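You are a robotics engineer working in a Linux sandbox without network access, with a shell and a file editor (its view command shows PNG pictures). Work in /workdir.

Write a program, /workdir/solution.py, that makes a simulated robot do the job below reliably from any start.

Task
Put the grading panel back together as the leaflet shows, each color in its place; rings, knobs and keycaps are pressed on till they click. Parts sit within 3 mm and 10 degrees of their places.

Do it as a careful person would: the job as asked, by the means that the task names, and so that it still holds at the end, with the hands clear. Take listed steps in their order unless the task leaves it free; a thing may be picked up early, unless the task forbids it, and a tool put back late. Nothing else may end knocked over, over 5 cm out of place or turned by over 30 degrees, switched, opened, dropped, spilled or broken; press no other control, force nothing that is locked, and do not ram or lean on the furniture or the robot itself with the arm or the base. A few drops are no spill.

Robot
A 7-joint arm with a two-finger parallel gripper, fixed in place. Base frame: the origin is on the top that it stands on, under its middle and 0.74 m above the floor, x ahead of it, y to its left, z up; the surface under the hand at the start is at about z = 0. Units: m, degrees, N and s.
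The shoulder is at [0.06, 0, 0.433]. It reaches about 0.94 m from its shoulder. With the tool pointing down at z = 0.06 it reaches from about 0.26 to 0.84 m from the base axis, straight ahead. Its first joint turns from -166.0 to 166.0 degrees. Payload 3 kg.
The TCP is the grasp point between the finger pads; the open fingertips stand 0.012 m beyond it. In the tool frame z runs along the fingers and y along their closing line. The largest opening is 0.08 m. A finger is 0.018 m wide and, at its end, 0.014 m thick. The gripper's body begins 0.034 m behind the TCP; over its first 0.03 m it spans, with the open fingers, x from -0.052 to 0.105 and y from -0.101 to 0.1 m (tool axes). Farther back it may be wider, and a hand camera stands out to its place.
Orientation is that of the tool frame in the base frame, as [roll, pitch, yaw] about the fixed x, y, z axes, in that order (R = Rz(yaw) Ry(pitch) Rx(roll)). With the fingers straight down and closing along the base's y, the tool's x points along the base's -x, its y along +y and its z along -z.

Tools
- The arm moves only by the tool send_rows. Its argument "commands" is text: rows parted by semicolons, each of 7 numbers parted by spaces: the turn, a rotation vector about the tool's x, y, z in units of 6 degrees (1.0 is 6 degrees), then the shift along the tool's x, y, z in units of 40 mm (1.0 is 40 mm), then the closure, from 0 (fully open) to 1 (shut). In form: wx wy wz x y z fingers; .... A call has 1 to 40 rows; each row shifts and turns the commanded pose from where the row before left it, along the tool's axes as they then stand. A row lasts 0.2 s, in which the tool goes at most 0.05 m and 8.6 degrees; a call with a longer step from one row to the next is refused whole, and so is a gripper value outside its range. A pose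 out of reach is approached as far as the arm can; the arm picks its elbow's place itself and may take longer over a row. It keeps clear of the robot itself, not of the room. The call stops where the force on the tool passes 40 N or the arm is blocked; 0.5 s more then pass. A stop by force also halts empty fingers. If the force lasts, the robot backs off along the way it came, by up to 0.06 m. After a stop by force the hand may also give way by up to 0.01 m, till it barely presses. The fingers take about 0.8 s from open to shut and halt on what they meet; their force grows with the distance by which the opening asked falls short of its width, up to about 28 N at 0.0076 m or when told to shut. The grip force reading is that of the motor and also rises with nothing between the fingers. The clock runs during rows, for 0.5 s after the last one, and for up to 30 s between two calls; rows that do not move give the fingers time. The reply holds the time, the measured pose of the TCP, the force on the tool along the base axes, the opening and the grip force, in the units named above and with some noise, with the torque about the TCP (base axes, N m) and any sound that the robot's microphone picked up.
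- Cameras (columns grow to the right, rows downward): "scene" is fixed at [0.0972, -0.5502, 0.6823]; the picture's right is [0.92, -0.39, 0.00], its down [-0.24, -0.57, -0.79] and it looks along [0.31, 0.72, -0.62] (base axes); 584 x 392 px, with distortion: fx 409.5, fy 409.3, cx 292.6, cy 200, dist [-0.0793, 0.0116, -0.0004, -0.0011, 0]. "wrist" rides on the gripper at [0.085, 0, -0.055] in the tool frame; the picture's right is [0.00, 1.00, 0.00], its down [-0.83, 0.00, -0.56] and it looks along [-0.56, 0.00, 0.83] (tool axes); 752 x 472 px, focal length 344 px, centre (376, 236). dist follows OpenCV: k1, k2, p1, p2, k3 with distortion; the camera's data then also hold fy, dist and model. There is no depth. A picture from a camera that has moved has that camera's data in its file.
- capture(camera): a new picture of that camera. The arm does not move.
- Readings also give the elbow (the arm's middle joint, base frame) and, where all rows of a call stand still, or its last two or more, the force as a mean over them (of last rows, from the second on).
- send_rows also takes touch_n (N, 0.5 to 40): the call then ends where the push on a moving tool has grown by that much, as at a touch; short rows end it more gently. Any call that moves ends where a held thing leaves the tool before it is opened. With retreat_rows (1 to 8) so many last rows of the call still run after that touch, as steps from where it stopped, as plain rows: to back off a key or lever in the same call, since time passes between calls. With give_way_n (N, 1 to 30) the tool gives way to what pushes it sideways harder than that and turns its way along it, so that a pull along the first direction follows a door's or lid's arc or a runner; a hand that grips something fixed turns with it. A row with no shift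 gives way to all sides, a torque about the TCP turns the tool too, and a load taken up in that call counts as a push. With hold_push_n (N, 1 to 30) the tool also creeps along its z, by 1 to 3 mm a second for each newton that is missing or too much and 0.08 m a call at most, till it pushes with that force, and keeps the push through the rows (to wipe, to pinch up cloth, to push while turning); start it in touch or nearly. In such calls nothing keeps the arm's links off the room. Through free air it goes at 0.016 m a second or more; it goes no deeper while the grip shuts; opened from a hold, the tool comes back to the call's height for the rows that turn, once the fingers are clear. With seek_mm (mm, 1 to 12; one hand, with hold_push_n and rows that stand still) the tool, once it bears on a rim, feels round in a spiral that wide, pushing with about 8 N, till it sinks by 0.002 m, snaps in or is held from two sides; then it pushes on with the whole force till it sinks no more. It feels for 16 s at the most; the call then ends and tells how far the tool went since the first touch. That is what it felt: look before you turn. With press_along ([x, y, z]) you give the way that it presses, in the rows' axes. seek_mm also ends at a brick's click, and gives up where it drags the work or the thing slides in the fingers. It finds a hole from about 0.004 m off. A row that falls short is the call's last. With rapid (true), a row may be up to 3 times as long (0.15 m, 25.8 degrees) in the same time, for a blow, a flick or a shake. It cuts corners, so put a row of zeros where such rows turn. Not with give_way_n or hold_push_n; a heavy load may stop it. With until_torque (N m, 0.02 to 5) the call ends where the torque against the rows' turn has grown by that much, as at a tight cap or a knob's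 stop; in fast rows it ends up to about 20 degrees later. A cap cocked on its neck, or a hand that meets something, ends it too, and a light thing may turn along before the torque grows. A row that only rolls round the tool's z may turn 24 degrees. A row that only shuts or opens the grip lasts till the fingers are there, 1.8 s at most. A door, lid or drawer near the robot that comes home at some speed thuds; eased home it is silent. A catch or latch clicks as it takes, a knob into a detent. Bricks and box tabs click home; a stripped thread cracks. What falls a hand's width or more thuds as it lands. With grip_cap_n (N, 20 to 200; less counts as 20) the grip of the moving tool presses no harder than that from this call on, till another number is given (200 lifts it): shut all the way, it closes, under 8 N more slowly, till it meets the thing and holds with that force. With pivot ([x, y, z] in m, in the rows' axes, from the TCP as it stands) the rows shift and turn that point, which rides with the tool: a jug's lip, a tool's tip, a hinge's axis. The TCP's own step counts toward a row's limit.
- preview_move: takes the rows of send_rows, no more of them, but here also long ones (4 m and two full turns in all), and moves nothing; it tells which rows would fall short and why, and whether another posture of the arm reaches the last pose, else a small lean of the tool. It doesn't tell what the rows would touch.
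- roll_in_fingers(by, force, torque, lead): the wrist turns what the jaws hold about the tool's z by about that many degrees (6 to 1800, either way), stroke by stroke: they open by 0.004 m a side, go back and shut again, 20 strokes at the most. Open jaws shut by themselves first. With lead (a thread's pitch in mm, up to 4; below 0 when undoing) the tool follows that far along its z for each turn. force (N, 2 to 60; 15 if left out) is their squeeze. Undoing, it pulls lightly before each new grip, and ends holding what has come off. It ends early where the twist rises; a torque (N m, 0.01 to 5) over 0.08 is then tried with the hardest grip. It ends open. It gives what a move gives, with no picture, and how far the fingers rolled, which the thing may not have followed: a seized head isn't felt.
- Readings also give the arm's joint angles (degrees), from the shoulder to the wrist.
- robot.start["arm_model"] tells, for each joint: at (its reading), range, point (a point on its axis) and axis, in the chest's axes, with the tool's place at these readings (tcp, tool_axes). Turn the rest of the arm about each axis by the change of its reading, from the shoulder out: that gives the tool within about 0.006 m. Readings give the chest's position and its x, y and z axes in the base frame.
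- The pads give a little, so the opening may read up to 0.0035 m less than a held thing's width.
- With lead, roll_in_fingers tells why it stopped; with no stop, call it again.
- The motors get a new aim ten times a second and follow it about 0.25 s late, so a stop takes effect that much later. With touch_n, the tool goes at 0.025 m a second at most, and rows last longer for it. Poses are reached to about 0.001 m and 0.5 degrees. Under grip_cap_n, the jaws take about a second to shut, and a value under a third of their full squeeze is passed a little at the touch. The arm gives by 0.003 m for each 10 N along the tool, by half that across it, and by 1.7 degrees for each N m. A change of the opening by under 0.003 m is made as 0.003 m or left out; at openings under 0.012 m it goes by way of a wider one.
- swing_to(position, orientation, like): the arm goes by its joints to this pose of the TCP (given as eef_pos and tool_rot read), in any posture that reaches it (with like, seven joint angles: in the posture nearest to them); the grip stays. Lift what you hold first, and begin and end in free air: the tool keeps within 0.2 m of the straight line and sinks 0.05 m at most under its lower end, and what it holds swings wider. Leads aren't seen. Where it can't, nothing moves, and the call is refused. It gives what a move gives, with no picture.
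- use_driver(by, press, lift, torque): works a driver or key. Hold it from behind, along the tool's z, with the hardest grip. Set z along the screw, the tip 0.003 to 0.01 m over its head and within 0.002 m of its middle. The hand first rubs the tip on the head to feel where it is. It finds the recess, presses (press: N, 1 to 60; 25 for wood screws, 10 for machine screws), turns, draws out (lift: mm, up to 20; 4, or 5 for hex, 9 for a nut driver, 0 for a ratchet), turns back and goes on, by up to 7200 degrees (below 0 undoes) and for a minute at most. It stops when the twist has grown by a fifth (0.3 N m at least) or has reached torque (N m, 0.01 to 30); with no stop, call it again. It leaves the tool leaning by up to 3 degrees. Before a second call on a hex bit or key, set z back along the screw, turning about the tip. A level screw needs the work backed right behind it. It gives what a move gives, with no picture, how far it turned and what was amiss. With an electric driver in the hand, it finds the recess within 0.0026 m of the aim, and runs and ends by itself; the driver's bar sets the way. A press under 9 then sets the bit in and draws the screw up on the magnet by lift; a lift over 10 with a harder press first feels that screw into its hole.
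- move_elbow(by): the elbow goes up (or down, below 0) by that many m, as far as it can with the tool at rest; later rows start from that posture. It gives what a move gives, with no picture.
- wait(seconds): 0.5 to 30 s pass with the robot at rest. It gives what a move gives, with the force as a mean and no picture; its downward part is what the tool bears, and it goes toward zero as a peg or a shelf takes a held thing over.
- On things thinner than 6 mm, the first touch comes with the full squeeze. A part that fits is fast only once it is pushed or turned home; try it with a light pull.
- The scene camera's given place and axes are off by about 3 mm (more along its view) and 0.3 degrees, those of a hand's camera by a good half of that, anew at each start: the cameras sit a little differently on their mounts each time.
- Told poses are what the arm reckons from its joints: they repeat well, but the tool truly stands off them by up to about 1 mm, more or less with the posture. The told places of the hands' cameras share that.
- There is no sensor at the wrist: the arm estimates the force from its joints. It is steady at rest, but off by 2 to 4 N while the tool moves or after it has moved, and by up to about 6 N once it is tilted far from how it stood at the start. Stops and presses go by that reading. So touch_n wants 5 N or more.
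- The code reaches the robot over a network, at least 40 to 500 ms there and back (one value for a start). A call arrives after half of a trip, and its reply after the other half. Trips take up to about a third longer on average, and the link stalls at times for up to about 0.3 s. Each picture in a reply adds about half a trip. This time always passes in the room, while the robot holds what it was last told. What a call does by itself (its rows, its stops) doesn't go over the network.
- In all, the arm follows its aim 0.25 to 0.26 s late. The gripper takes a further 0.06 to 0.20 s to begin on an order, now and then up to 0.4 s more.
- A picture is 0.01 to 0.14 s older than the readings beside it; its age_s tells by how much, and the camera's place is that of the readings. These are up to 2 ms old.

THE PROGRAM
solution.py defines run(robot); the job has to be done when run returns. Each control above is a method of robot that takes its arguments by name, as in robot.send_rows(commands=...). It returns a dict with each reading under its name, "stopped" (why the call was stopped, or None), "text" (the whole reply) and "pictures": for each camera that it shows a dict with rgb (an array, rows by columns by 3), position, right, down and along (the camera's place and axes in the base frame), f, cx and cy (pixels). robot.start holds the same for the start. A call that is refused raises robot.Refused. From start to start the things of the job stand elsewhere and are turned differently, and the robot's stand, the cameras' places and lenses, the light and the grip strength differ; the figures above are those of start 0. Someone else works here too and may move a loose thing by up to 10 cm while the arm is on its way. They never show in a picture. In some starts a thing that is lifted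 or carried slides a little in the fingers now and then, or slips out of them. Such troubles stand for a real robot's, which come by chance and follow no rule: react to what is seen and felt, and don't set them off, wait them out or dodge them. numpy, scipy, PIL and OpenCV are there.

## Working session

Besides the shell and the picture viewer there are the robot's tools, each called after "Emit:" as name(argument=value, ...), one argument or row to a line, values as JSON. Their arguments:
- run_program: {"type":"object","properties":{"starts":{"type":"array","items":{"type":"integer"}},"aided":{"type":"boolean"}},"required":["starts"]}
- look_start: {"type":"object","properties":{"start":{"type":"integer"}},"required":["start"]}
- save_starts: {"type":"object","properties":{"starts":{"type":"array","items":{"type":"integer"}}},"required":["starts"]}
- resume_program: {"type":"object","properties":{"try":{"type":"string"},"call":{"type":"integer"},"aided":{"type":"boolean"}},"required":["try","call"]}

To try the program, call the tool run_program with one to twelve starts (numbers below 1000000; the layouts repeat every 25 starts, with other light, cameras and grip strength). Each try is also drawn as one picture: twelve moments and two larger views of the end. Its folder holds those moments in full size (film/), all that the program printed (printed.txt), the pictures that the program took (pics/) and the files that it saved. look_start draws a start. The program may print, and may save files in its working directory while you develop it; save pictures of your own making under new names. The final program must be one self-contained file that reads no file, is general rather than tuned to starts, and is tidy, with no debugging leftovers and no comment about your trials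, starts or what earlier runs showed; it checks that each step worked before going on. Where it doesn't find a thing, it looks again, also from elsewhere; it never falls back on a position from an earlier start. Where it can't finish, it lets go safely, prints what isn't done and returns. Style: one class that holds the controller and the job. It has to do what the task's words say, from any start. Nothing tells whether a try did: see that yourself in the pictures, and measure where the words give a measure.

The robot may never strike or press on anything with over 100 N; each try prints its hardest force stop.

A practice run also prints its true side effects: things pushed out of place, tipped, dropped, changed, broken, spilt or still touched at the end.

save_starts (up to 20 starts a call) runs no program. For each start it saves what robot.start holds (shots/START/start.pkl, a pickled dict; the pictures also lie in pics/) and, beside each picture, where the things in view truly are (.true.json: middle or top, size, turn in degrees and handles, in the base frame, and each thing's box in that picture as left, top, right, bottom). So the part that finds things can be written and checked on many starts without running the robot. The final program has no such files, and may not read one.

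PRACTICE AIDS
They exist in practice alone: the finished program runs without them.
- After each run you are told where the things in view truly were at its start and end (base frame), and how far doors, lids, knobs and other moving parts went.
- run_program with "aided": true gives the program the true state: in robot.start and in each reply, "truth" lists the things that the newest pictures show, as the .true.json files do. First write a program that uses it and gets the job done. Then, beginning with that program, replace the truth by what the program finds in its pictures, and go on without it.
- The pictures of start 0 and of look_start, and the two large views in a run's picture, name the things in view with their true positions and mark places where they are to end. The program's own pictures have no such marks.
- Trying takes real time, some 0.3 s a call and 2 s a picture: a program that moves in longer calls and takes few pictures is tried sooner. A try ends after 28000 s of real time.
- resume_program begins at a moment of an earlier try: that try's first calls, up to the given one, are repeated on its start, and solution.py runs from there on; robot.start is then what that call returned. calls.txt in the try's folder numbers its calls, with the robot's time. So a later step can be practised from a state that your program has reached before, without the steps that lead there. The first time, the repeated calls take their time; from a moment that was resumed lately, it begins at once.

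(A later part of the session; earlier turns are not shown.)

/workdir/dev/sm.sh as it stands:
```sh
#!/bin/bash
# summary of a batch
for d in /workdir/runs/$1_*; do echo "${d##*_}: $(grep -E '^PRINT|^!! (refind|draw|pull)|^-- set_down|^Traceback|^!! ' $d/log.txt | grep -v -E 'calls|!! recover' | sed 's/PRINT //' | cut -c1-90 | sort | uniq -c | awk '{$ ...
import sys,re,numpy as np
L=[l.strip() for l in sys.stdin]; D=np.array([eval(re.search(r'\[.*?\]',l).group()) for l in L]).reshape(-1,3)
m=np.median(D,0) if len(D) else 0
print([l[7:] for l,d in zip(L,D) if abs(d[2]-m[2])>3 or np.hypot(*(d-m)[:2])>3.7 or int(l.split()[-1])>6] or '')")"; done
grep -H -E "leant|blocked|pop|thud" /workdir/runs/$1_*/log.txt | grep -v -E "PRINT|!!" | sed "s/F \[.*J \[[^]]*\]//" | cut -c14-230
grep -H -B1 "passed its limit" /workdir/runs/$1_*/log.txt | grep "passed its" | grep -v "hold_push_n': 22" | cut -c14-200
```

Emit:
run_program(
  starts=[145,170,111,109,115,119,114,102,106,121,123,124],
  aided=true,
)

```text
start 145: the program ran to its end; ended at 565 s after 408 calls; force stops 0; side effects: none; picture: runs/016_start145/film.png
truly, at the start (base frame, m): grading panel middle [0.218, 0.321, 0.019], turned -165.0 degrees; black trackball middle [0.308, 0.536, 0.022], turned 90.0 degrees; grey trackball middle [0.393, 0.535, 0.022], turned 90.0 degrees; white trackball middle [0.223, 0.536, 0.022], turned 90.0 degrees; trackball ring middle [0.019, 0.614, 0.007], turned -51.0 degrees; trackball ring middle [0.309, 0.636, 0.011], turned 90.0 degrees; trackball ring middle [0.394, 0.635, 0.011], turned 90.0 degrees; red knob middle [0.288, 0.123, 0.014], turned 90.0 degrees; green knob middle [0.289, -0.017, 0.014], turned 90.0 degrees; blue knob middle [0.338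, 0.054, 0.014], turned 90.0 degrees; white knob middle [0.188, 0.053, 0.014], turned 90.0 degrees; white knob middle [0.238, 0.053, 0.014], turned 90.0 degrees; white knob middle [0.388, 0.124, 0.014], turned 90.0 degrees; yellow keycap middle [0.189, -0.017, 0.012], turned -99.0 degrees; yellow keycap middle [0.338, 0.124, 0.012], turned -90.0 degrees; teal keycap middle [0.238, 0.123, 0.012], turned -81.0 degrees
truly, at the end (base frame, m): grading panel middle [0.218, 0.319, 0.019], turned -165.0 degrees; black trackball middle [0.295, 0.387, 0.029], turned 94.0 degrees; grey trackball middle [0.206, 0.364, 0.029], turned 104.0 degrees; white trackball middle [0.118, 0.341, 0.029], turned 89.0 degrees; trackball ring middle [0.117, 0.341, 0.033], turned -61.0 degrees; trackball ring middle [0.207, 0.364, 0.033], turned 120.0 degrees; trackball ring middle [0.296, 0.387, 0.033], turned 89.0 degrees; red knob middle [0.346, 0.282, 0.038], turned 106.0 degrees; green knob middle [0.302, 0.271, 0.038], turned 135.0 degrees; blue knob middle [0.257, 0.259, 0.038], turned 134.0 degrees; white knob middle [0.213, 0.248, 0.038], turned 30.0 degrees; white knob middle [0.168, 0.236, 0.038], turned 75.0 degrees; white knob middle [0.124, 0.224, 0.038], turned 46.0 degrees; yellow keycap middle [0.335, 0.328, 0.037], turned 14.0 degrees; yellow keycap middle [0.303, 0.32, 0.037], turned -75.0 degrees; teal keycap middle [0.271, 0.311, 0.037], turned -75.0 degrees
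calls 408 pics 80 real 641 s

start 170: the program ran to its end; ended at 624 s after 412 calls; force stops 0; side effects: none; picture: runs/016_start170/film.png
truly, at the start (base frame, m): grading panel middle [0.218, 0.321, 0.019], turned -165.0 degrees; black trackball middle [0.308, 0.536, 0.022], turned 90.0 degrees; grey trackball middle [0.393, 0.535, 0.022], turned 90.0 degrees; white trackball middle [0.223, 0.536, 0.022], turned 90.0 degrees; trackball ring middle [0.309, 0.636, 0.011], turned 90.0 degrees; trackball ring middle [0.394, 0.635, 0.011], turned 90.0 degrees; red knob middle [0.288, 0.123, 0.014], turned 90.0 degrees; green knob middle [0.289, -0.017, 0.014], turned 90.0 degrees; blue knob middle [0.338, 0.054, 0.014], turned 90.0 degrees; white knob middle [0.188, 0.053, 0.014], turned 90.0 degrees; white knob middle [0.238, 0.053, 0.014], turned 90.0 degrees; white knob middle [0.388, 0.124, 0.014], turned 90.0 degrees; yellow keycap middle [0.189, -0.017, 0.012], turned -99.0 degrees; yellow keycap middle [0.338, 0.124, 0.012], turned -90.0 degrees; teal keycap middle [0.238, 0.123, 0.012], turned -81.0 degrees; teal keycap middle [0.388, 0.054, 0.012], turned -99.0 degrees
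truly, at the end (base frame, m): grading panel middle [0.218, 0.32, 0.019], turned -165.0 degrees; black trackball middle [0.295, 0.388, 0.029], turned 89.0 degrees; grey trackball middle [0.207, 0.365, 0.029], turned 105.0 degrees; white trackball middle [0.118, 0.341, 0.029], turned 90.0 degrees; trackball ring middle [0.118, 0.341, 0.033], turned -63.0 degrees; trackball ring middle [0.207, 0.364, 0.033], turned 120.0 degrees; trackball ring middle [0.295, 0.388, 0.033], turned 89.0 degrees; red knob middle [0.347, 0.284, 0.038], turned 107.0 degrees; green knob middle [0.303, 0.272, 0.038], turned 135.0 degrees; blue knob middle [0.258, 0.26, 0.038], turned 135.0 degrees; white knob middle [0.214, 0.248, 0.038], turned 16.0 degrees; white knob middle [0.169, 0.236, 0.038], turned 75.0 degrees; white knob middle [0.125, 0.225, 0.038], turned 45.0 degrees; yellow keycap middle [0.335, 0.329, 0.037], turned -166.0 degrees; yellow keycap middle [0.304, 0.321, 0.037], turned -75.0 degrees; teal keycap middle [0.272, 0.312, 0.037], turned -75.0 degrees
calls 412 pics 80 real 676 s

start 111: the program ran to its end; ended at 709 s after 431 calls; force stops 0; side effects: none; picture: runs/016_start111/film.png
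truly, at the start (base frame, m): grading panel middle [0.265, 0.354, 0.019], turned 178.0 degrees; black trackball middle [0.26, 0.579, 0.022], turned 84.0 degrees; grey trackball middle [0.345, 0.57, 0.022], turned 84.0 degrees; white trackball middle [0.175, 0.587, 0.022], turned 84.0 degrees; trackball ring middle [0.101, 0.716, 0.007], turned -129.0 degrees; trackball ring middle [0.27, 0.678, 0.011], turned 84.0 degrees; trackball ring middle [0.354, 0.67, 0.011], turned 84.0 degrees; red knob middle [0.286, 0.115, 0.014], turned 90.0 degrees; green knob middle [0.288, -0.025, 0.014], turned 90.0 degrees; blue knob middle [0.337, 0.046, 0.014], turned 90.0 degrees; white knob middle [0.237, 0.045, 0.014], turned 90.0 degrees; white knob middle [0.386, 0.116, 0.014], turned 90.0 degrees; yellow keycap middle [0.336, 0.116, 0.012], turned -90.0 degrees; teal keycap middle [0.236, 0.115, 0.012], turned -81.0 degrees; teal keycap middle [0.387, 0.046, 0.012], turned -99.0 degrees; orange keycap middle [0.238, -0.025, 0.012], turned -90.0 degrees
truly, at the end (base frame, m): grading panel middle [0.265, 0.352, 0.019], turned 177.0 degrees; black trackball middle [0.359, 0.394, 0.029], turned 69.0 degrees; grey trackball middle [0.267, 0.398, 0.029], turned 81.0 degrees; white trackball middle [0.175, 0.402, 0.029], turned 84.0 degrees; trackball ring middle [0.267, 0.398, 0.033], turned 76.0 degrees; trackball ring middle [0.175, 0.402, 0.033], turned 118.0 degrees; trackball ring middle [0.359, 0.394, 0.033], turned 88.0 degrees; red knob middle [0.376, 0.279, 0.038], turned 106.0 degrees; green knob middle [0.33, 0.281, 0.038], turned 136.0 degrees; blue knob middle [0.284, 0.283, 0.038], turned 121.0 degrees; white knob middle [0.238, 0.285, 0.038], turned 31.0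 degrees; white knob middle [0.192, 0.287, 0.038], turned 120.0 degrees; white knob middle [0.147, 0.29, 0.038], turned 106.0 degrees; yellow keycap middle [0.379, 0.326, 0.037], turned -3.0 degrees; yellow keycap middle [0.346, 0.327, 0.037], turned -93.0 degrees; teal keycap middle [0.313, 0.329, 0.037], turned 87.0 degrees
calls 431 pics 89 real 777 s

start 109: the program ran to its end; ended at 653 s after 411 calls; force stops 1, the hardest at 40 N; side effects: none; picture: runs/016_start109/film.png
truly, at the start (base frame, m): grading panel middle [0.22, 0.344, 0.019], turned 153.0 degrees; black trackball middle [0.295, 0.59, 0.022], turned 90.0 degrees; grey trackball middle [0.38, 0.59, 0.022], turned 90.0 degrees; white trackball middle [0.21, 0.59, 0.022], turned 90.0 degrees; trackball ring middle [0.06, 0.632, 0.007], turned 162.0 degrees; trackball ring middle [0.295, 0.69, 0.011], turned 90.0 degrees; trackball ring middle [0.38, 0.69, 0.011], turned 90.0 degrees; red knob middle [0.287, 0.116, 0.014], turned 89.0 degrees; green knob middle [0.284, -0.024, 0.014], turned 89.0 degrees; blue knob middle [0.336, 0.045, 0.014], turned 89.0 degrees; white knob middle [0.186, 0.048, 0.014], turned 89.0 degrees; white knob middle [0.236, 0.047, 0.014], turned 89.0 degrees; white knob middle [0.387, 0.114, 0.014], turned 89.0 degrees; yellow keycap middle [0.184, -0.022, 0.012], turned -100.0 degrees; yellow keycap middle [0.337, 0.115, 0.012], turned -91.0 degrees; teal keycap middle [0.237, 0.117, 0.012], turned -82.0 degrees
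truly, at the end (base frame, m): grading panel middle [0.219, 0.344, 0.019], turned 153.0 degrees; black trackball middle [0.322, 0.344, 0.029], turned 75.0 degrees; grey trackball middle [0.24, 0.385, 0.029], turned 90.0 degrees; white trackball middle [0.158, 0.427, 0.029], turned 89.0 degrees; trackball ring middle [0.24, 0.385, 0.033], turned 134.0 degrees; trackball ring middle [0.322, 0.343, 0.033], turned 90.0 degrees; trackball ring middle [0.158, 0.427, 0.033], turned 120.0 degrees; red knob middle [0.29, 0.231, 0.038], turned 75.0 degrees; green knob middle [0.249, 0.252, 0.038], turned 103.0 degrees; blue knob middle [0.208, 0.273, 0.038], turned 148.0 degrees; white knob middle [0.085, 0.335, 0.038], turned 120.0 degrees; white knob middle [0.126, 0.315, 0.038], turned 178.0 degrees; white knob middle [0.167, 0.294, 0.038], turned 177.0 degrees; yellow keycap middle [0.312, 0.273, 0.037], turned 152.0 degrees; yellow keycap middle [0.283, 0.288, 0.037], turned -117.0 degrees; teal keycap middle [0.253, 0.303, 0.037], turned 62.0 degrees
calls 411 pics 80 real 676 s

start 115: the program ran to its end; ended at 672 s after 409 calls; force stops 0; side effects: none; picture: runs/016_start115/film.png
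truly, at the start (base frame, m): grading panel middle [0.262, 0.348, 0.019], turned 160.0 degrees; black trackball middle [0.263, 0.563, 0.022], turned 90.0 degrees; grey trackball middle [0.348, 0.563, 0.022], turned 90.0 degrees; white trackball middle [0.178, 0.562, 0.022], turned 90.0 degrees; trackball ring middle [0.177, 0.662, 0.011], turned 90.0 degrees; trackball ring middle [0.262, 0.663, 0.011], turned 90.0 degrees; trackball ring middle [0.347, 0.663, 0.011], turned 90.0 degrees; red knob middle [0.295, 0.125, 0.014], turned 90.0 degrees; green knob middle [0.295, -0.015, 0.014], turned 90.0 degrees; blue knob middle [0.345, 0.055, 0.014], turned 90.0 degrees; white knob middle [0.195, 0.055, 0.014], turned 90.0 degrees; white knob middle [0.245, 0.055, 0.014], turned 90.0 degrees; white knob middle [0.395, 0.125, 0.014], turned 90.0 degrees; yellow keycap middle [0.195, -0.015, 0.012], turned -99.0 degrees; yellow keycap middle [0.345, 0.125, 0.012], turned -90.0 degrees; teal keycap middle [0.245, 0.125, 0.012], turned -81.0 degrees
truly, at the end (base frame, m): grading panel middle [0.261, 0.347, 0.019], turned 160.0 degrees; black trackball middle [0.363, 0.36, 0.029], turned 61.0 degrees; grey trackball middle [0.277, 0.39, 0.029], turned 90.0 degrees; white trackball middle [0.19, 0.422, 0.029], turned 90.0 degrees; trackball ring middle [0.19, 0.421, 0.033], turned 121.0 degrees; trackball ring middle [0.277, 0.39, 0.033], turned 90.0 degrees; trackball ring middle [0.363, 0.359, 0.033], turned 75.0 degrees; red knob middle [0.347, 0.244, 0.038], turned 91.0 degrees; green knob middle [0.303, 0.26, 0.038], turned 119.0 degrees; blue knob middle [0.26, 0.275, 0.038], turned 135.0 degrees; white knob middle [0.217, 0.291, 0.038], turned 44.0 degrees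; white knob middle [0.13, 0.322, 0.038], turned 180.0 degrees; white knob middle [0.173, 0.306, 0.038], turned 180.0 degrees; yellow keycap middle [0.363, 0.288, 0.037], turned -20.0 degrees; yellow keycap middle [0.332, 0.299, 0.037], turned -110.0 degrees; teal keycap middle [0.301, 0.31, 0.037], turned 70.0 degrees
calls 409 pics 81 real 680 s

start 119: the program ran to its end; ended at 750 s after 410 calls; force stops 0; side effects: none; picture: runs/016_start119/film.png
truly, at the start (base frame, m): grading panel middle [0.24, 0.315, 0.019], turned 7.0 degrees; black trackball middle [0.292, 0.558, 0.022], turned 78.0 degrees; grey trackball middle [0.375, 0.54, 0.022], turned 78.0 degrees; white trackball middle [0.209, 0.575, 0.022], turned 78.0 degrees; trackball ring middle [0.216, 0.711, 0.011], turned 122.0 degrees; trackball ring middle [0.313, 0.656, 0.011], turned 78.0 degrees; trackball ring middle [0.396, 0.638, 0.011], turned 78.0 degrees; red knob middle [0.293, 0.122, 0.014], turned 87.0 degrees; green knob middle [0.287, -0.017, 0.014], turned 87.0 degrees; blue knob middle [0.34, 0.05, 0.014], turned 87.0 degrees; white knob middle [0.19, 0.057, 0.014], turned 87.0 degrees; white knob middle [0.24, 0.055, 0.014], turned 87.0 degrees; white knob middle [0.393, 0.118, 0.014], turned 87.0 degrees; yellow keycap middle [0.187, -0.013, 0.012], turned -102.0 degrees; yellow keycap middle [0.343, 0.12, 0.012], turned -93.0 degrees; teal keycap middle [0.243, 0.125, 0.012], turned -84.0 degrees
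truly, at the end (base frame, m): grading panel middle [0.239, 0.313, 0.019], turned 7.0 degrees; black trackball middle [0.154, 0.256, 0.029], turned 35.0 degrees; grey trackball middle [0.246, 0.268, 0.029], turned 76.0 degrees; white trackball middle [0.337, 0.279, 0.029], turned 44.0 degrees; trackball ring middle [0.337, 0.28, 0.033], turned 91.0 degrees; trackball ring middle [0.154, 0.256, 0.033], turned 109.0 degrees; trackball ring middle [0.245, 0.268, 0.033], turned 77.0 degrees; red knob middle [0.117, 0.366, 0.038], turned 134.0 degrees; green knob middle [0.162, 0.372, 0.038], turned 148.0 degrees; blue knob middle [0.208, 0.378, 0.038], turned 117.0 degrees; white knob middle [0.345, 0.396, 0.038], turned 72.0 degrees; white knob middle [0.299, 0.39, 0.038], turned 132.0 degrees; white knob middle [0.253, 0.384, 0.038], turned 117.0 degrees; yellow keycap middle [0.155, 0.324, 0.037], turned 8.0 degrees; yellow keycap middle [0.122, 0.319, 0.037], turned 8.0 degrees; teal keycap middle [0.22, 0.332, 0.037], turned -82.0 degrees
calls 410 pics 80 real 709 s

start 114: the program ran to its end; ended at 607 s after 390 calls; force stops 0; side effects: none; picture: runs/016_start114/film.png
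truly, at the start (base frame, m): grading panel middle [0.294, 0.406, 0.019], turned 159.0 degrees; black trackball middle [0.295, 0.64, 0.022], turned 90.0 degrees; grey trackball middle [0.38, 0.64, 0.022], turned 90.0 degrees; white trackball middle [0.21, 0.64, 0.022], turned 90.0 degrees; trackball ring middle [0.097, 0.694, 0.007], turned -20.0 degrees; trackball ring middle [0.295, 0.74, 0.011], turned 90.0 degrees; trackball ring middle [0.38, 0.74, 0.011], turned 90.0 degrees; red knob middle [0.292, 0.194, 0.014], turned 88.0 degrees; green knob middle [0.286, 0.054, 0.014], turned 88.0 degrees; blue knob middle [0.339, 0.122, 0.014], turned 88.0 degrees; white knob middle [0.189, 0.128, 0.014], turned 88.0 degrees; white knob middle [0.239, 0.126, 0.014], turned 88.0 degrees; white knob middle [0.392, 0.19, 0.014], turned 88.0 degrees; yellow keycap middle [0.187, 0.058, 0.012], turned -101.0 degrees; yellow keycap middle [0.342, 0.192, 0.012], turned -92.0 degrees; teal keycap middle [0.242, 0.196, 0.012], turned -83.0 degrees
truly, at the end (base frame, m): grading panel middle [0.294, 0.405, 0.019], turned 159.0 degrees; black trackball middle [0.397, 0.414, 0.029], turned 61.0 degrees; grey trackball middle [0.31, 0.448, 0.029], turned 90.0 degrees; white trackball middle [0.224, 0.481, 0.029], turned 83.0 degrees; trackball ring middle [0.225, 0.481, 0.033], turned -30.0 degrees; trackball ring middle [0.31, 0.447, 0.033], turned -30.0 degrees; trackball ring middle [0.396, 0.414, 0.033], turned -75.0 degrees; red knob middle [0.376, 0.3, 0.038], turned 72.0 degrees; green knob middle [0.333, 0.316, 0.038], turned 102.0 degrees; blue knob middle [0.291, 0.333, 0.038], turned 118.0 degrees; white knob middle [0.248, 0.35, 0.038], turned -154.0 degrees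; white knob middle [0.162, 0.383, 0.038], turned 148.0 degrees; white knob middle [0.205, 0.366, 0.038], turned 133.0 degrees; yellow keycap middle [0.394, 0.343, 0.037], turned 158.0 degrees; yellow keycap middle [0.363, 0.355, 0.037], turned -111.0 degrees; teal keycap middle [0.332, 0.367, 0.037], turned 69.0 degrees
calls 390 pics 76 real 637 s

start 102: the program ran to its end; ended at 638 s after 409 calls; force stops 0; side effects: none; picture: runs/016_start102/film.png
truly, at the start (base frame, m): grading panel middle [0.227, 0.36, 0.019], turned -160.0 degrees; black trackball middle [0.306, 0.576, 0.022], turned 91.0 degrees; grey trackball middle [0.391, 0.577, 0.022], turned 91.0 degrees; white trackball middle [0.221, 0.575, 0.022], turned 91.0 degrees; trackball ring middle [0.081, 0.599, 0.007], turned -3.0 degrees; trackball ring middle [0.305, 0.676, 0.011], turned 91.0 degrees; trackball ring middle [0.39, 0.677, 0.011], turned 91.0 degrees; red knob middle [0.283, 0.123, 0.014], turned 91.0 degrees; green knob middle [0.286, -0.017, 0.014], turned 91.0 degrees; blue knob middle [0.335, 0.054, 0.014], turned 91.0 degrees; white knob middle [0.185, 0.051, 0.014], turned 91.0 degrees; white knob middle [0.235, 0.052, 0.014], turned 91.0 degrees; white knob middle [0.383, 0.124, 0.014], turned 91.0 degrees; yellow keycap middle [0.333, 0.124, 0.012], turned -89.0 degrees; teal keycap middle [0.233, 0.122, 0.012], turned -80.0 degrees; teal keycap middle [0.385, 0.054, 0.012], turned -98.0 degrees
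truly, at the end (base frame, m): grading panel middle [0.226, 0.359, 0.019], turned -161.0 degrees; black trackball middle [0.298, 0.433, 0.029], turned 90.0 degrees; grey trackball middle [0.211, 0.403, 0.029], turned 105.0 degrees; white trackball middle [0.124, 0.372, 0.029], turned 89.0 degrees; trackball ring middle [0.124, 0.372, 0.033], turned -18.0 degrees; trackball ring middle [0.211, 0.403, 0.033], turned 120.0 degrees; trackball ring middle [0.297, 0.433, 0.033], turned 91.0 degrees; red knob middle [0.357, 0.333, 0.038], turned 108.0 degrees; green knob middle [0.314, 0.318, 0.038], turned 136.0 degrees; blue knob middle [0.27, 0.303, 0.038], turned 136.0 degrees; white knob middle [0.227, 0.287, 0.038], turned 85.0 degrees; white knob middle [0.184, 0.272, 0.038], turned 136.0 degrees; white knob middle [0.14, 0.257, 0.038], turned 151.0 degrees; yellow keycap middle [0.342, 0.378, 0.037], turned -160.0 degrees; yellow keycap middle [0.311, 0.367, 0.037], turned -70.0 degrees; teal keycap middle [0.28, 0.356, 0.037], turned -70.0 degrees
calls 409 pics 80 real 609 s

start 106: the program ran to its end; ended at 719 s after 389 calls; force stops 0; side effects: none; picture: runs/016_start106/film.png
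truly, at the start (base frame, m): grading panel middle [0.244, 0.371, 0.019], turned 176.0 degrees; black trackball middle [0.283, 0.608, 0.022], turned 73.0 degrees; grey trackball middle [0.364, 0.583, 0.022], turned 73.0 degrees; white trackball middle [0.202, 0.632, 0.022], turned 73.0 degrees; trackball ring middle [0.082, 0.682, 0.007], turned -24.0 degrees; trackball ring middle [0.312, 0.703, 0.011], turned 73.0 degrees; trackball ring middle [0.393, 0.679, 0.011], turned 73.0 degrees; red knob middle [0.285, 0.168, 0.014], turned 91.0 degrees; green knob middle [0.289, 0.029, 0.014], turned 91.0 degrees; blue knob middle [0.337, 0.1, 0.014], turned 91.0 degrees; white knob middle [0.187, 0.096, 0.014], turned 91.0 degrees; white knob middle [0.237, 0.097, 0.014], turned 91.0 degrees; white knob middle [0.385, 0.171, 0.014], turned 91.0 degrees; yellow keycap middle [0.189, 0.026, 0.012], turned -98.0 degrees; yellow keycap middle [0.335, 0.17, 0.012], turned -89.0 degrees; teal keycap middle [0.235, 0.167, 0.012], turned -80.0 degrees
truly, at the end (base frame, m): grading panel middle [0.244, 0.368, 0.019], turned 176.0 degrees; black trackball middle [0.339, 0.408, 0.029], turned 59.0 degrees; grey trackball middle [0.247, 0.414, 0.029], turned 72.0 degrees; white trackball middle [0.155, 0.42, 0.029], turned 62.0 degrees; trackball ring middle [0.155, 0.42, 0.033], turned -39.0 degrees; trackball ring middle [0.247, 0.414, 0.033], turned 104.0 degrees; trackball ring middle [0.339, 0.408, 0.033], turned 74.0 degrees; red knob middle [0.355, 0.293, 0.038], turned 107.0 degrees; green knob middle [0.309, 0.296, 0.038], turned 138.0 degrees; blue knob middle [0.263, 0.299, 0.038], turned 137.0 degrees; white knob middle [0.217, 0.302, 0.038], turned 137.0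 degrees; white knob middle [0.171, 0.304, 0.038], turned 107.0 degrees; white knob middle [0.125, 0.307, 0.038], turned -73.0 degrees; yellow keycap middle [0.358, 0.34, 0.037], turned 177.0 degrees; yellow keycap middle [0.325, 0.342, 0.037], turned -94.0 degrees; teal keycap middle [0.292, 0.344, 0.037], turned 86.0 degrees
calls 389 pics 76 real 675 s

start 121: the program ran to its end; ended at 599 s after 371 calls; force stops 0; side effects: none; picture: runs/016_start121/film.png
truly, at the start (base frame, m): grading panel middle [0.311, 0.406, 0.019], turned -10.0 degrees; black trackball middle [0.286, 0.648, 0.022], turned 77.0 degrees; grey trackball middle [0.369, 0.629, 0.022], turned 77.0 degrees; white trackball middle [0.203, 0.666, 0.022], turned 77.0 degrees; trackball ring middle [0.225, 0.764, 0.011], turned 77.0 degrees; trackball ring middle [0.308, 0.745, 0.011], turned 77.0 degrees; trackball ring middle [0.391, 0.727, 0.011], turned 77.0 degrees; red knob middle [0.295, 0.225, 0.014], turned 90.0 degrees; green knob middle [0.295, 0.085, 0.014], turned 90.0 degrees; blue knob middle [0.345, 0.155, 0.014], turned 90.0 degrees; white knob middle [0.195, 0.155, 0.014], turned 90.0 degrees; white knob middle [0.245, 0.155, 0.014], turned 90.0 degrees; white knob middle [0.395, 0.225, 0.014], turned 90.0 degrees; yellow keycap middle [0.195, 0.085, 0.012], turned -99.0 degrees; yellow keycap middle [0.345, 0.225, 0.012], turned -90.0 degrees; teal keycap middle [0.245, 0.225, 0.012], turned -81.0 degrees
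truly, at the end (base frame, m): grading panel middle [0.311, 0.405, 0.019], turned -10.0 degrees; black trackball middle [0.212, 0.376, 0.029], turned 76.0 degrees; grey trackball middle [0.302, 0.36, 0.029], turned 77.0 degrees; white trackball middle [0.394, 0.344, 0.029], turned 47.0 degrees; trackball ring middle [0.212, 0.376, 0.033], turned -42.0 degrees; trackball ring middle [0.303, 0.36, 0.033], turned -57.0 degrees; trackball ring middle [0.393, 0.344, 0.033], turned -102.0 degrees; red knob middle [0.209, 0.492, 0.038], turned 120.0 degrees; green knob middle [0.255, 0.484, 0.038], turned 120.0 degrees; blue knob middle [0.3, 0.476, 0.038], turned 91.0 degrees; white knob middle [0.436, 0.452, 0.038], turned -75.0 degrees; white knob middle [0.391, 0.46, 0.038], turned 90.0 degrees; white knob middle [0.345, 0.468, 0.038], turned 90.0 degrees; yellow keycap middle [0.233, 0.44, 0.037], turned 80.0 degrees; yellow keycap middle [0.201, 0.446, 0.037], turned -100.0 degrees; teal keycap middle [0.298, 0.429, 0.037], turned 80.0 degrees
calls 371 pics 74 real 584 s

start 123: the program ran to its end; ended at 17778 s after 10367 calls; force stops 5, the hardest at 40 N; side effects: none; picture: runs/016_start123/film.png
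truly, at the start (base frame, m): grading panel middle [0.227, 0.349, 0.019], turned 154.0 degrees; black trackball middle [0.27, 0.586, 0.022], turned 88.0 degrees; grey trackball middle [0.355, 0.583, 0.022], turned 88.0 degrees; white trackball middle [0.185, 0.589, 0.022], turned 88.0 degrees; trackball ring middle [0.189, 0.689, 0.011], turned 88.0 degrees; trackball ring middle [0.274, 0.686, 0.011], turned 88.0 degrees; trackball ring middle [0.359, 0.683, 0.011], turned 88.0 degrees; red knob middle [0.295, 0.125, 0.014], turned 90.0 degrees; green knob middle [0.295, -0.015, 0.014], turned 90.0 degrees; blue knob middle [0.345, 0.055, 0.014], turned 90.0 degrees; white knob middle [0.195, 0.055, 0.014], turned 90.0 degrees; white knob middle [0.245, 0.055, 0.014], turned 90.0 degrees; white knob middle [0.395, 0.125, 0.014], turned 90.0 degrees; yellow keycap middle [0.345, 0.125, 0.012], turned -90.0 degrees; teal keycap middle [0.245, 0.125, 0.012], turned -81.0 degrees; teal keycap middle [0.395, 0.055, 0.012], turned -99.0 degrees
truly, at the end (base frame, m): grading panel middle [0.227, 0.349, 0.019], turned 154.0 degrees; black trackball middle [0.27, 0.586, 0.022], turned 88.0 degrees; grey trackball middle [0.355, 0.583, 0.022], turned 88.0 degrees; white trackball middle [0.185, 0.589, 0.022], turned 88.0 degrees; trackball ring middle [0.189, 0.689, 0.011], turned 88.0 degrees; trackball ring middle [0.274, 0.686, 0.011], turned 88.0 degrees; trackball ring middle [0.359, 0.683, 0.011], turned 88.0 degrees; red knob middle [0.295, 0.125, 0.014], turned 90.0 degrees; green knob middle [0.295, -0.015, 0.014], turned 90.0 degrees; blue knob middle [0.345, 0.055, 0.014], turned 90.0 degrees; white knob middle [0.195, 0.055, 0.014], turned 90.0 degrees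; white knob middle [0.245, 0.055, 0.014], turned 90.0 degrees; white knob middle [0.395, 0.125, 0.014], turned 90.0 degrees; yellow keycap middle [0.345, 0.125, 0.012], turned -90.0 degrees; teal keycap middle [0.245, 0.125, 0.012], turned -81.0 degrees; teal keycap middle [0.409, -0.004, 0.012], turned -103.0 degrees
Not done: a black ball is not on its seat.
Not done: a grey ball is not on its seat.
Not done: a white ball is not on its seat.
Not done: a silver ring is not on its seat.
Not done: a silver ring is not on its seat.
Not done: a silver ring is not on its seat.
Not done: a red knob is not on its seat.
Not done: a green knob is not on its seat.
Not done: a blue knob is not on its seat.
Not done: a white knob is not on its seat.
Not done: a white knob is not on its seat.
Not done: a white knob is not on its seat.
Not done: a yellow keycap is not on its seat.
Not done: a yellow keycap is not on its seat.
Not done: a teal keycap is not on its seat.
Not done: a teal keycap is not on its seat.
Not done: a orange keycap is not on its seat.
Not done: a orange keycap is not on its seat.
Not done: a purple keycap is not on its seat.
Not done: a purple keycap is not on its seat.
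calls 10367 pics 5161 real 15002 s

start 124: the program ran to its end; ended at 525 s after 407 calls; force stops 0; side effects: none; picture: runs/016_start124/film.png
truly, at the start (base frame, m): grading panel middle [0.44, -0.228, 0.019], turned -84.0 degrees; black trackball middle [0.662, -0.302, 0.022], turned 1.0 degrees; grey trackball middle [0.663, -0.387, 0.022], turned 1.0 degrees; white trackball middle [0.661, -0.217, 0.022], turned 1.0 degrees; trackball ring middle [0.762, -0.023, 0.007], turned 59.0 degrees; trackball ring middle [0.762, -0.301, 0.011], turned 1.0 degrees; trackball ring middle [0.763, -0.386, 0.011], turned 1.0 degrees; red knob middle [0.256, -0.287, 0.014], turned 3.0 degrees; green knob middle [0.116, -0.295, 0.014], turned 3.0 degrees; blue knob middle [0.189, -0.341, 0.014], turned 3.0 degrees; white knob middle [0.181, -0.191, 0.014], turned 3.0 degrees; white knob middle [0.183, -0.241, 0.014], turned 3.0 degrees; white knob middle [0.262, -0.386, 0.014], turned 3.0 degrees; yellow keycap middle [0.111, -0.195, 0.012], turned 174.0 degrees; yellow keycap middle [0.259, -0.337, 0.012], turned -177.0 degrees; teal keycap middle [0.253, -0.237, 0.012], turned -168.0 degrees
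truly, at the end (base frame, m): grading panel middle [0.44, -0.228, 0.019], turned -84.0 degrees; black trackball middle [0.384, -0.141, 0.029], turned 0.0 degrees; grey trackball middle [0.395, -0.233, 0.029], turned 8.0 degrees; white trackball middle [0.404, -0.325, 0.029], turned -26.0 degrees; trackball ring middle [0.384, -0.142, 0.033], turned 28.0 degrees; trackball ring middle [0.394, -0.233, 0.033], turned 15.0 degrees; trackball ring middle [0.404, -0.324, 0.033], turned -149.0 degrees; red knob middle [0.495, -0.106, 0.038], turned 48.0 degrees; green knob middle [0.5, -0.152, 0.038], turned 33.0 degrees; blue knob middle [0.505, -0.198, 0.038], turned 33.0 degrees; white knob middle [0.52, -0.335, 0.038], turned 63.0 degrees; white knob middle [0.515, -0.289, 0.038], turned 18.0 degrees; white knob middle [0.51, -0.243, 0.038], turned 18.0 degrees; yellow keycap middle [0.452, -0.144, 0.037], turned 7.0 degrees; yellow keycap middle [0.448, -0.111, 0.037], turned -174.0 degrees; teal keycap middle [0.459, -0.209, 0.037], turned -174.0 degrees
calls 407 pics 73 real 555 s
```

```bash
cd /workdir; dev/sm.sh 016 | cut -c1-700; grep -v -E "^[0-9]+ (preview|capture)" runs/016_start123/log.txt | head -50 | cut -c1-200
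```

```text
start102: 2 -- set_down; 
start106: 1 -- set_down; 
start109: 2 -- set_down; 
start111: 2 -- set_down;1 silver ring: the part is no longer where it was seen;1 silver ring: the part slipped out of the fingers; ['trackball ring [-4.0, -5.0, 2.0] tilt 0']
start114: 1 -- set_down; 
start115: 2 -- set_down;1 teal keycap: the part is no longer where it was seen; 
start119: 2 -- set_down; 
start121:  
start123: 1 Not done: a black ball is not on its seat.;1 Not done: a blue knob is not on its seat.;1 Not done: a green knob is not on its seat.;1 Not done: a grey ball is not on its seat.;2 Not done: a orange keycap is not on its seat.;2 Not done: a purple keycap is not on its seat.;1 Not done: a red knob is not on its seat.;3 Not done: a silver ring is not on its seat.;2 Not done: a teal keycap is not on its seat.;1 Not done: a white ball is not on its seat.;3 Not done: a white knob is not on its seat.;2 Not done: a yellow keycap is not on its seat.;15 black ball: the part was not found;15 blue knob: the part was not found;15 green knob: the part was not found;15 grey ball: the part was not
start124:  
start145: 2 -- set_down; 
start170: 2 -- set_down; 
/016_start123/log.txt:1687 swing_to 1 {'position': [0.46, 0.33, 0.33], 'orientation': [-180.0, 0.0, -140.0], 'like': [40.0, 0.0, 0.0, 140.0, 0.0, 60.0, 0.0]} t 2853.4 [414.7, -90.0, 381.5] [140.2, -5.4, -130.4]  the a
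/016_start123/log.txt:2276 swing_to 1 {'position': [0.35, -0.43, 0.33], 'orientation': [-180.0, 0.0, 124.0], 'like': [-56.0, 0.0, 0.0, 140.0, 0.0, 60.0, 0.0]} t 3865.9 [460.0, -253.7, 381.8] [-165.3, -7.9, 137.5]  the
/016_start123/log.txt:2278 swing_to 1 {'position': [0.43, 0.36, 0.33], 'orientation': [-180.0, 0.0, -136.0], 'like': [44.0, 0.0, 0.0, 140.0, 0.0, 60.0, 0.0]} t 3869.5 [433.7, 361.6, 330.2] [180.0, -0.1, -136.2]   {'th
/016_start123/log.txt:2953 swing_to 1 {'position': [0.43, 0.37, 0.33], 'orientation': [-180.0, 0.0, -135.0], 'like': [45.0, 0.0, 0.0, 140.0, 0.0, 60.0, 0.0]} t 5047.2 [435.8, -114.4, 405.6] [-172.5, -23.3, 172.9]  the
/016_start123/log.txt:4379 swing_to 1 {'position': [0.1, -0.4, 0.33], 'orientation': [180.0, -6.08, 96.0], 'like': [-84.0, 0.0, 0.0, 140.0, 0.0, 60.0, 0.0]} t 7540.0 [493.5, 58.6, 389.9] [171.2, -1.2, -174.6]  the arm
/016_start123/log.txt:4381 swing_to 1 {'position': [0.33, -0.45, 0.33], 'orientation': [180.0, 0.0, 121.0], 'like': [-59.0, 0.0, 0.0, 140.0, 0.0, 60.0, 0.0]} t 7543.9 [328.6, -445.5, 330.3] [179.9, 0.0, 121.3]   {'the
/016_start123/log.txt:4383 swing_to 1 {'position': [0.27, 0.48, 0.33], 'orientation': [-180.0, 0.0, -114.0], 'like': [66.0, 0.0, 0.0, 140.0, 0.0, 60.0, 0.0]} t 7547.6 [475.0, 25.4, 402.5] [-166.0, -16.7, -169.7]  the 
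/016_start123/log.txt:4551 swing_to 1 {'position': [0.32, 0.45, 0.33], 'orientation': [180.0, 0.0, -120.0], 'like': [60.0, 0.0, 0.0, 140.0, 0.0, 60.0, 0.0]} t 7838.7 [445.8, -234.6, 378.1] [-176.4, -9.7, 140.7]  the f
/016_start123/log.txt:4553 swing_to 1 {'position': [0.11, 0.52, 0.33], 'orientation': [-180.0, 0.0, -95.0], 'like': [85.0, 0.0, 0.0, 140.0, 0.0, 60.0, 0.0]} t 7843.2 [104.6, 518.5, 329.8] [-179.9, -0.2, -95.1]   {'the
/016_start123/log.txt:5405 swing_to 1 {'position': [0.11, -0.52, 0.33], 'orientation': [-180.0, 0.0, 96.0], 'like': [-84.0, 0.0, 0.0, 140.0, 0.0, 60.0, 0.0]} t 9383.3 [347.8, 185.8, 423.1] [150.3, -35.6, -155.5]  the 
/016_start123/log.txt:5407 swing_to 1 {'position': [0.41, -0.02, 0.33], 'orientation': [180.0, -19.62, 175.95], 'like': [-4.05, 0.0, 0.0, 140.0, 0.0, 60.0, 0.0]} t 9385.7 [408.7, -25.1, 330.2] [179.7, -19.7, 176.1]   
/016_start123/log.txt:6113 swing_to 1 {'position': [0.14, 0.39, 0.33], 'orientation': [-180.0, -6.08, -102.0], 'like': [78.0, 0.0, 0.0, 140.0, 0.0, 60.0, 0.0]} t 10642.0 [468.1, -1.3, 387.6] [-175.4, -10.4, -173.9]  t
/016_start123/log.txt:7419 swing_to 1 {'position': [0.25, 0.49, 0.33], 'orientation': [-180.0, 0.0, -111.0], 'like': [69.0, 0.0, 0.0, 140.0, 0.0, 60.0, 0.0]} t 12960.9 [490.1, 30.9, 376.2] [162.0, -14.6, -172.2]  the 
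/016_start123/log.txt:8722 swing_to 1 {'position': [0.13, 0.51, 0.33], 'orientation': [-180.0, 0.0, -98.0], 'like': [82.0, 0.0, 0.0, 140.0, 0.0, 60.0, 0.0]} t 14947.9 [467.2, 89.2, 399.2] [-167.5, -16.1, -170.7]  the 
/016_start123/log.txt:8724 swing_to 1 {'position': [0.25, -0.48, 0.33], 'orientation': [180.0, 0.0, 112.0], 'like': [-68.0, 0.0, 0.0, 140.0, 0.0, 60.0, 0.0]} t 14952.0 [255.2, -482.5, 329.7] [179.9, -0.2, 112.2]   {'t
/016_start123/log.txt:10152 swing_to 1 {'position': [0.25, -0.49, 0.33], 'orientation': [180.0, 0.0, 111.0], 'like': [-69.0, 0.0, 0.0, 140.0, 0.0, 60.0, 0.0]} t 17406.3 [337.1, 72.4, 430.6] [-169.8, -37.7, 164.5]  the
/016_start123/log.txt:10154 swing_to 1 {'position': [0.39, 0.1, 0.33], 'orientation': [-180.0, -19.92, -162.89], 'like': [17.11, 0.0, 0.0, 140.0, 0.0, 60.0, 0.0]} t 17408.8 [395.0, 102.8, 329.7] [-179.9, -20.0, -162.9
/016_start109/log.txt:166 send_rows 5 {'hold_push_n': 20, 'press_along': [-0.21, 0.0, 0.98], 'seek_mm': 4} t 254.2 [250.6, 252.5, 45.7] [-179.7, -12.3, -164.7] F [0.6, 0.4, -0.5] op 0.017
/016_start123/log.txt:2953 swing_to 1 {'position': [0.43, 0.37, 0.33], 'orientation': [-180.0, 0.0, -135.0], 'like': [45.0, 0.0, 0.0, 140.0, 0.0, 60.0, 0.0]} t 5047.2 [435.8, -114.4, 405.
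/016_start123/log.txt:4551 swing_to 1 {'position': [0.32, 0.45, 0.33], 'orientation': [180.0, 0.0, -120.0], 'like': [60.0, 0.0, 0.0, 140.0, 0.0, 60.0, 0.0]} t 7838.7 [445.8, -234.6, 378.1
/016_start123/log.txt:5405 swing_to 1 {'position': [0.11, -0.52, 0.33], 'orientation': [-180.0, 0.0, 96.0], 'like': [-84.0, 0.0, 0.0, 140.0, 0.0, 60.0, 0.0]} t 9383.3 [347.8, 185.8, 423.1
/016_start123/log.txt:7419 swing_to 1 {'position': [0.25, 0.49, 0.33], 'orientation': [-180.0, 0.0, -111.0], 'like': [69.0, 0.0, 0.0, 140.0, 0.0, 60.0, 0.0]} t 12960.9 [490.1, 30.9, 376.2
/016_start123/log.txt:8722 swing_to 1 {'position': [0.13, 0.51, 0.33], 'orientation': [-180.0, 0.0, -98.0], 'like': [82.0, 0.0, 0.0, 140.0, 0.0, 60.0, 0.0]} t 14947.9 [467.2, 89.2, 399.2]
   panel False None
   panel False None
   panel False None
   panel False None
1 swing_to 1 {'position': [0.46, 0.0, 0.33], 'orientation': [180.0, -6.08, 180.0], 'like': [0.0, 0.0, 0.0, 140.0, 0.0, 60.0, 0.0]} t 2.7 [459.7, 0.3, 329.9] [-179.9, -5.8, -179.8] F [0.4, 0.0, -0.8] o
2 send_rows 1 {} t 4.3 [459.7, 0.3, 329.7] [-179.9, -5.9, -179.8] F [0.4, 0.1, -0.9] op 0.0 23.7 J [0, -13, 0, 149, 0, 50, 0]  
   panel False None
   panel False None
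   panel False None
   panel False None
4 swing_to 1 {'position': [0.42, -0.17, 0.33], 'orientation': [-180.0, -6.08, 155.0], 'like': [-25.0, 0.0, 0.0, 140.0, 0.0, 60.0, 0.0]} t 7.6 [422.1, -169.7, 329.8] [-179.9, -6.0, 154.9] F [-1.3, 1.4,
   panel False None
   panel False None
   panel False None
   panel False None
6 swing_to 1 {'position': [0.4, -0.09, 0.33], 'orientation': [-180.0, -38.48, 165.0], 'like': [-15.0, 0.0, 0.0, 140.0, 0.0, 60.0, 0.0]} t 11.0 [398.0, -90.1, 330.4] [-179.9, -38.3, 165.0] F [-0.5, 0.3
   panel False None
   panel False None
   panel False None
   panel False None
8 swing_to 1 {'position': [0.4, 0.09, 0.33], 'orientation': [-180.0, -38.48, -165.0], 'like': [15.0, 0.0, 0.0, 140.0, 0.0, 60.0, 0.0]} t 15.0 [398.5, 89.6, 330.4] [-180.0, -38.6, -165.1] F [-1.6, -0.4
   panel True [229.12, 345.58, -1.5, 154.06]
11 send_rows 13 {} t 20.3 [208.8, 351.5, 189.6] [179.9, -11.8, 163.9] F [0.6, 0.9, -1.4] op 0.0 23.8 J [10, 8, 53, 157, 14, 20, 65]  
   panel True [226.29, 348.97, 1.38, 154.06]
14 send_rows 13 {} t 23.9 [217.4, 331.9, 189.6] [179.9, -11.8, -115.4] F [-0.7, 1.1, -0.9] op 0.0 24.1 J [5, 9, 56, 153, -15, 33, 11]  
   panel True [228.93, 347.86, 1.71, 154.05]
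17 send_rows 13 {} t 27.4 [244.0, 336.3, 189.4] [179.8, -12.1, -35.5] F [-2.8, 0.5, -2.0] op 0.0 23.8 J [1, 11, 57, 154, -47, 29, -42]  
   panel True [230.7, 349.24, 1.15, 154.0]
20 send_rows 13 {} t 31.0 [244.4, 364.0, 189.9] [179.8, -12.0, 44.1] F [0.1, -1.4, -2.4] op 0.0 23.8 J [-6, 18, 58, 153, -75, 17, -102]  
   panel True [229.78, 350.69, 0.78, 153.95]
   note 14 sure 0 missing [('black', 'ball'), ('grey', 'ball'), ('white', 'ball'), ('silver', 'ring'), ('silver', 'ring')]
   note 15 sure 0 missing [('black', 'ball'), ('grey', 'ball'), ('white', 'ball'), ('silver', 'ring'), ('silver', 'ring')]
   note 17 sure 5 missing [('silver', 'ring'), ('silver', 'ring'), ('silver', 'ring'), ('red', 'knob'), ('green', 'knob')]
   note 19 sure 14 missing [('silver', 'ring'), ('silver', 'ring'), ('silver', 'ring'), ('yellow', 'keycap'), ('yellow', 'keycap')]
   mount [11.92, 1.13, 2.09, -0.18, -2.67, 6.61]
22 send_rows 9 {} t 35.9 [217.7, 312.4, 329.8] [-179.8, -0.2, 42.2] F [-0.1, 1.7, -1.5] op 0.0 22.9 J [-63, 44, 122, 158, -43, 57, -126]  
23 swing_to 1 {'position': [0.25, 0.35, 0.33], 'orientation': [-180.0, -6.08, -119.0], 'like': [61.0, 0.0, 0.0, 140.0, 0.0, 60.0, 0.0]} t 41.9 [253.6, 349.5, 330.4] [-179.8, -6.1, -118.9] F [-0.2, -1.
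   note 20 sure 15 missing [('silver', 'ring'), ('silver', 'ring'), ('silver', 'ring'), ('yellow', 'keycap'), ('yellow', 'keycap')]
25 swing_to 1 {'position': [0.26, 0.29, 0.33], 'orientation': [180.0, -38.48, -124.0], 'like': [56.0, 0.0, 0.0, 140.0, 0.0, 60.0, 0.0]} t 44.0 [256.0, 290.5, 330.4] [179.8, -38.3, -124.1] F [-1.0, 0.9
   note 21 sure 4 missing [('silver', 'ring'), ('silver', 'ring'), ('silver', 'ring'), ('red', 'knob'), ('green', 'knob')]
27 swing_to 1 {'position': [0.08, 0.35, 0.33], 'orientation': [-180.0, -38.48, -94.0], 'like': [86.0, 0.0, 0.0, 140.0, 0.0, 60.0, 0.0]} t 46.4 [83.7, 349.3, 330.1] [179.9, -38.4, -93.8] F [-0.1, -2.2,
   note 24 sure 4 missing [('silver', 'ring'), ('silver', 'ring'), ('silver', 'ring'), ('red', 'knob'), ('green', 'knob')]
29 swing_to 1 {'position': [0.09, 0.4, 0.33], 'orientation': [180.0, -6.08, -94.0], 'like': [86.0, 0.0, 0.0, 140.0, 0.0, 60.0, 0.0]} t 48.7 [87.6, 398.8, 329.9] [-179.9, -6.2, -94.1] F [-0.3, -1.7, -1
   note 26 sure 1 missing [('black', 'ball'), ('grey', 'ball'), ('white', 'ball'), ('silver', 'ring'), ('silver', 'ring')]
31 swing_to 1 {'position': [0.37, 0.15, 0.33], 'orientation': [-180.0, -38.48, -154.0], 'like': [26.0, 0.0, 0.0, 140.0, 0.0, 60.0, 0.0]} t 51.9 [374.9, 153.0, 330.1] [179.8, -38.5, -153.8] F [-1.3, 0.
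   note 23 sure 1 missing [('black', 'ball'), ('grey', 'ball'), ('white', 'ball'), ('silver', 'ring'), ('silver', 'ring')]
33 swing_to 1 {'position': [0.38, 0.24, 0.33], 'orientation': [-180.0, -6.08, -144.0], 'like': [36.0, 0.0, 0.0, 140.0, 0.0, 60.0, 0.0]} t 54.3 [383.9, 234.5, 330.2] [179.9, -6.3, -143.9] F [-0.1, -1.3
   note 27 sure 1 missing [('black', 'ball'), ('grey', 'ball'), ('white', 'ball'), ('silver', 'ring'), ('silver', 'ring')]
35 swing_to 1 {'position': [0.31, 0.45, 0.33], 'orientation': [-180.0, 0.0, -119.0], 'like': [61.0, 0.0, 0.0, 140.0, 0.0, 60.0, 0.0]} t 57.3 [312.7, 454.0, 329.6] [179.9, -0.1, -119.0] F [-0.5, 1.2, -
   note 26 sure 0 missing [('black', 'ball'), ('grey', 'ball'), ('white', 'ball'), ('silver', 'ring'), ('silver', 'ring')]
```

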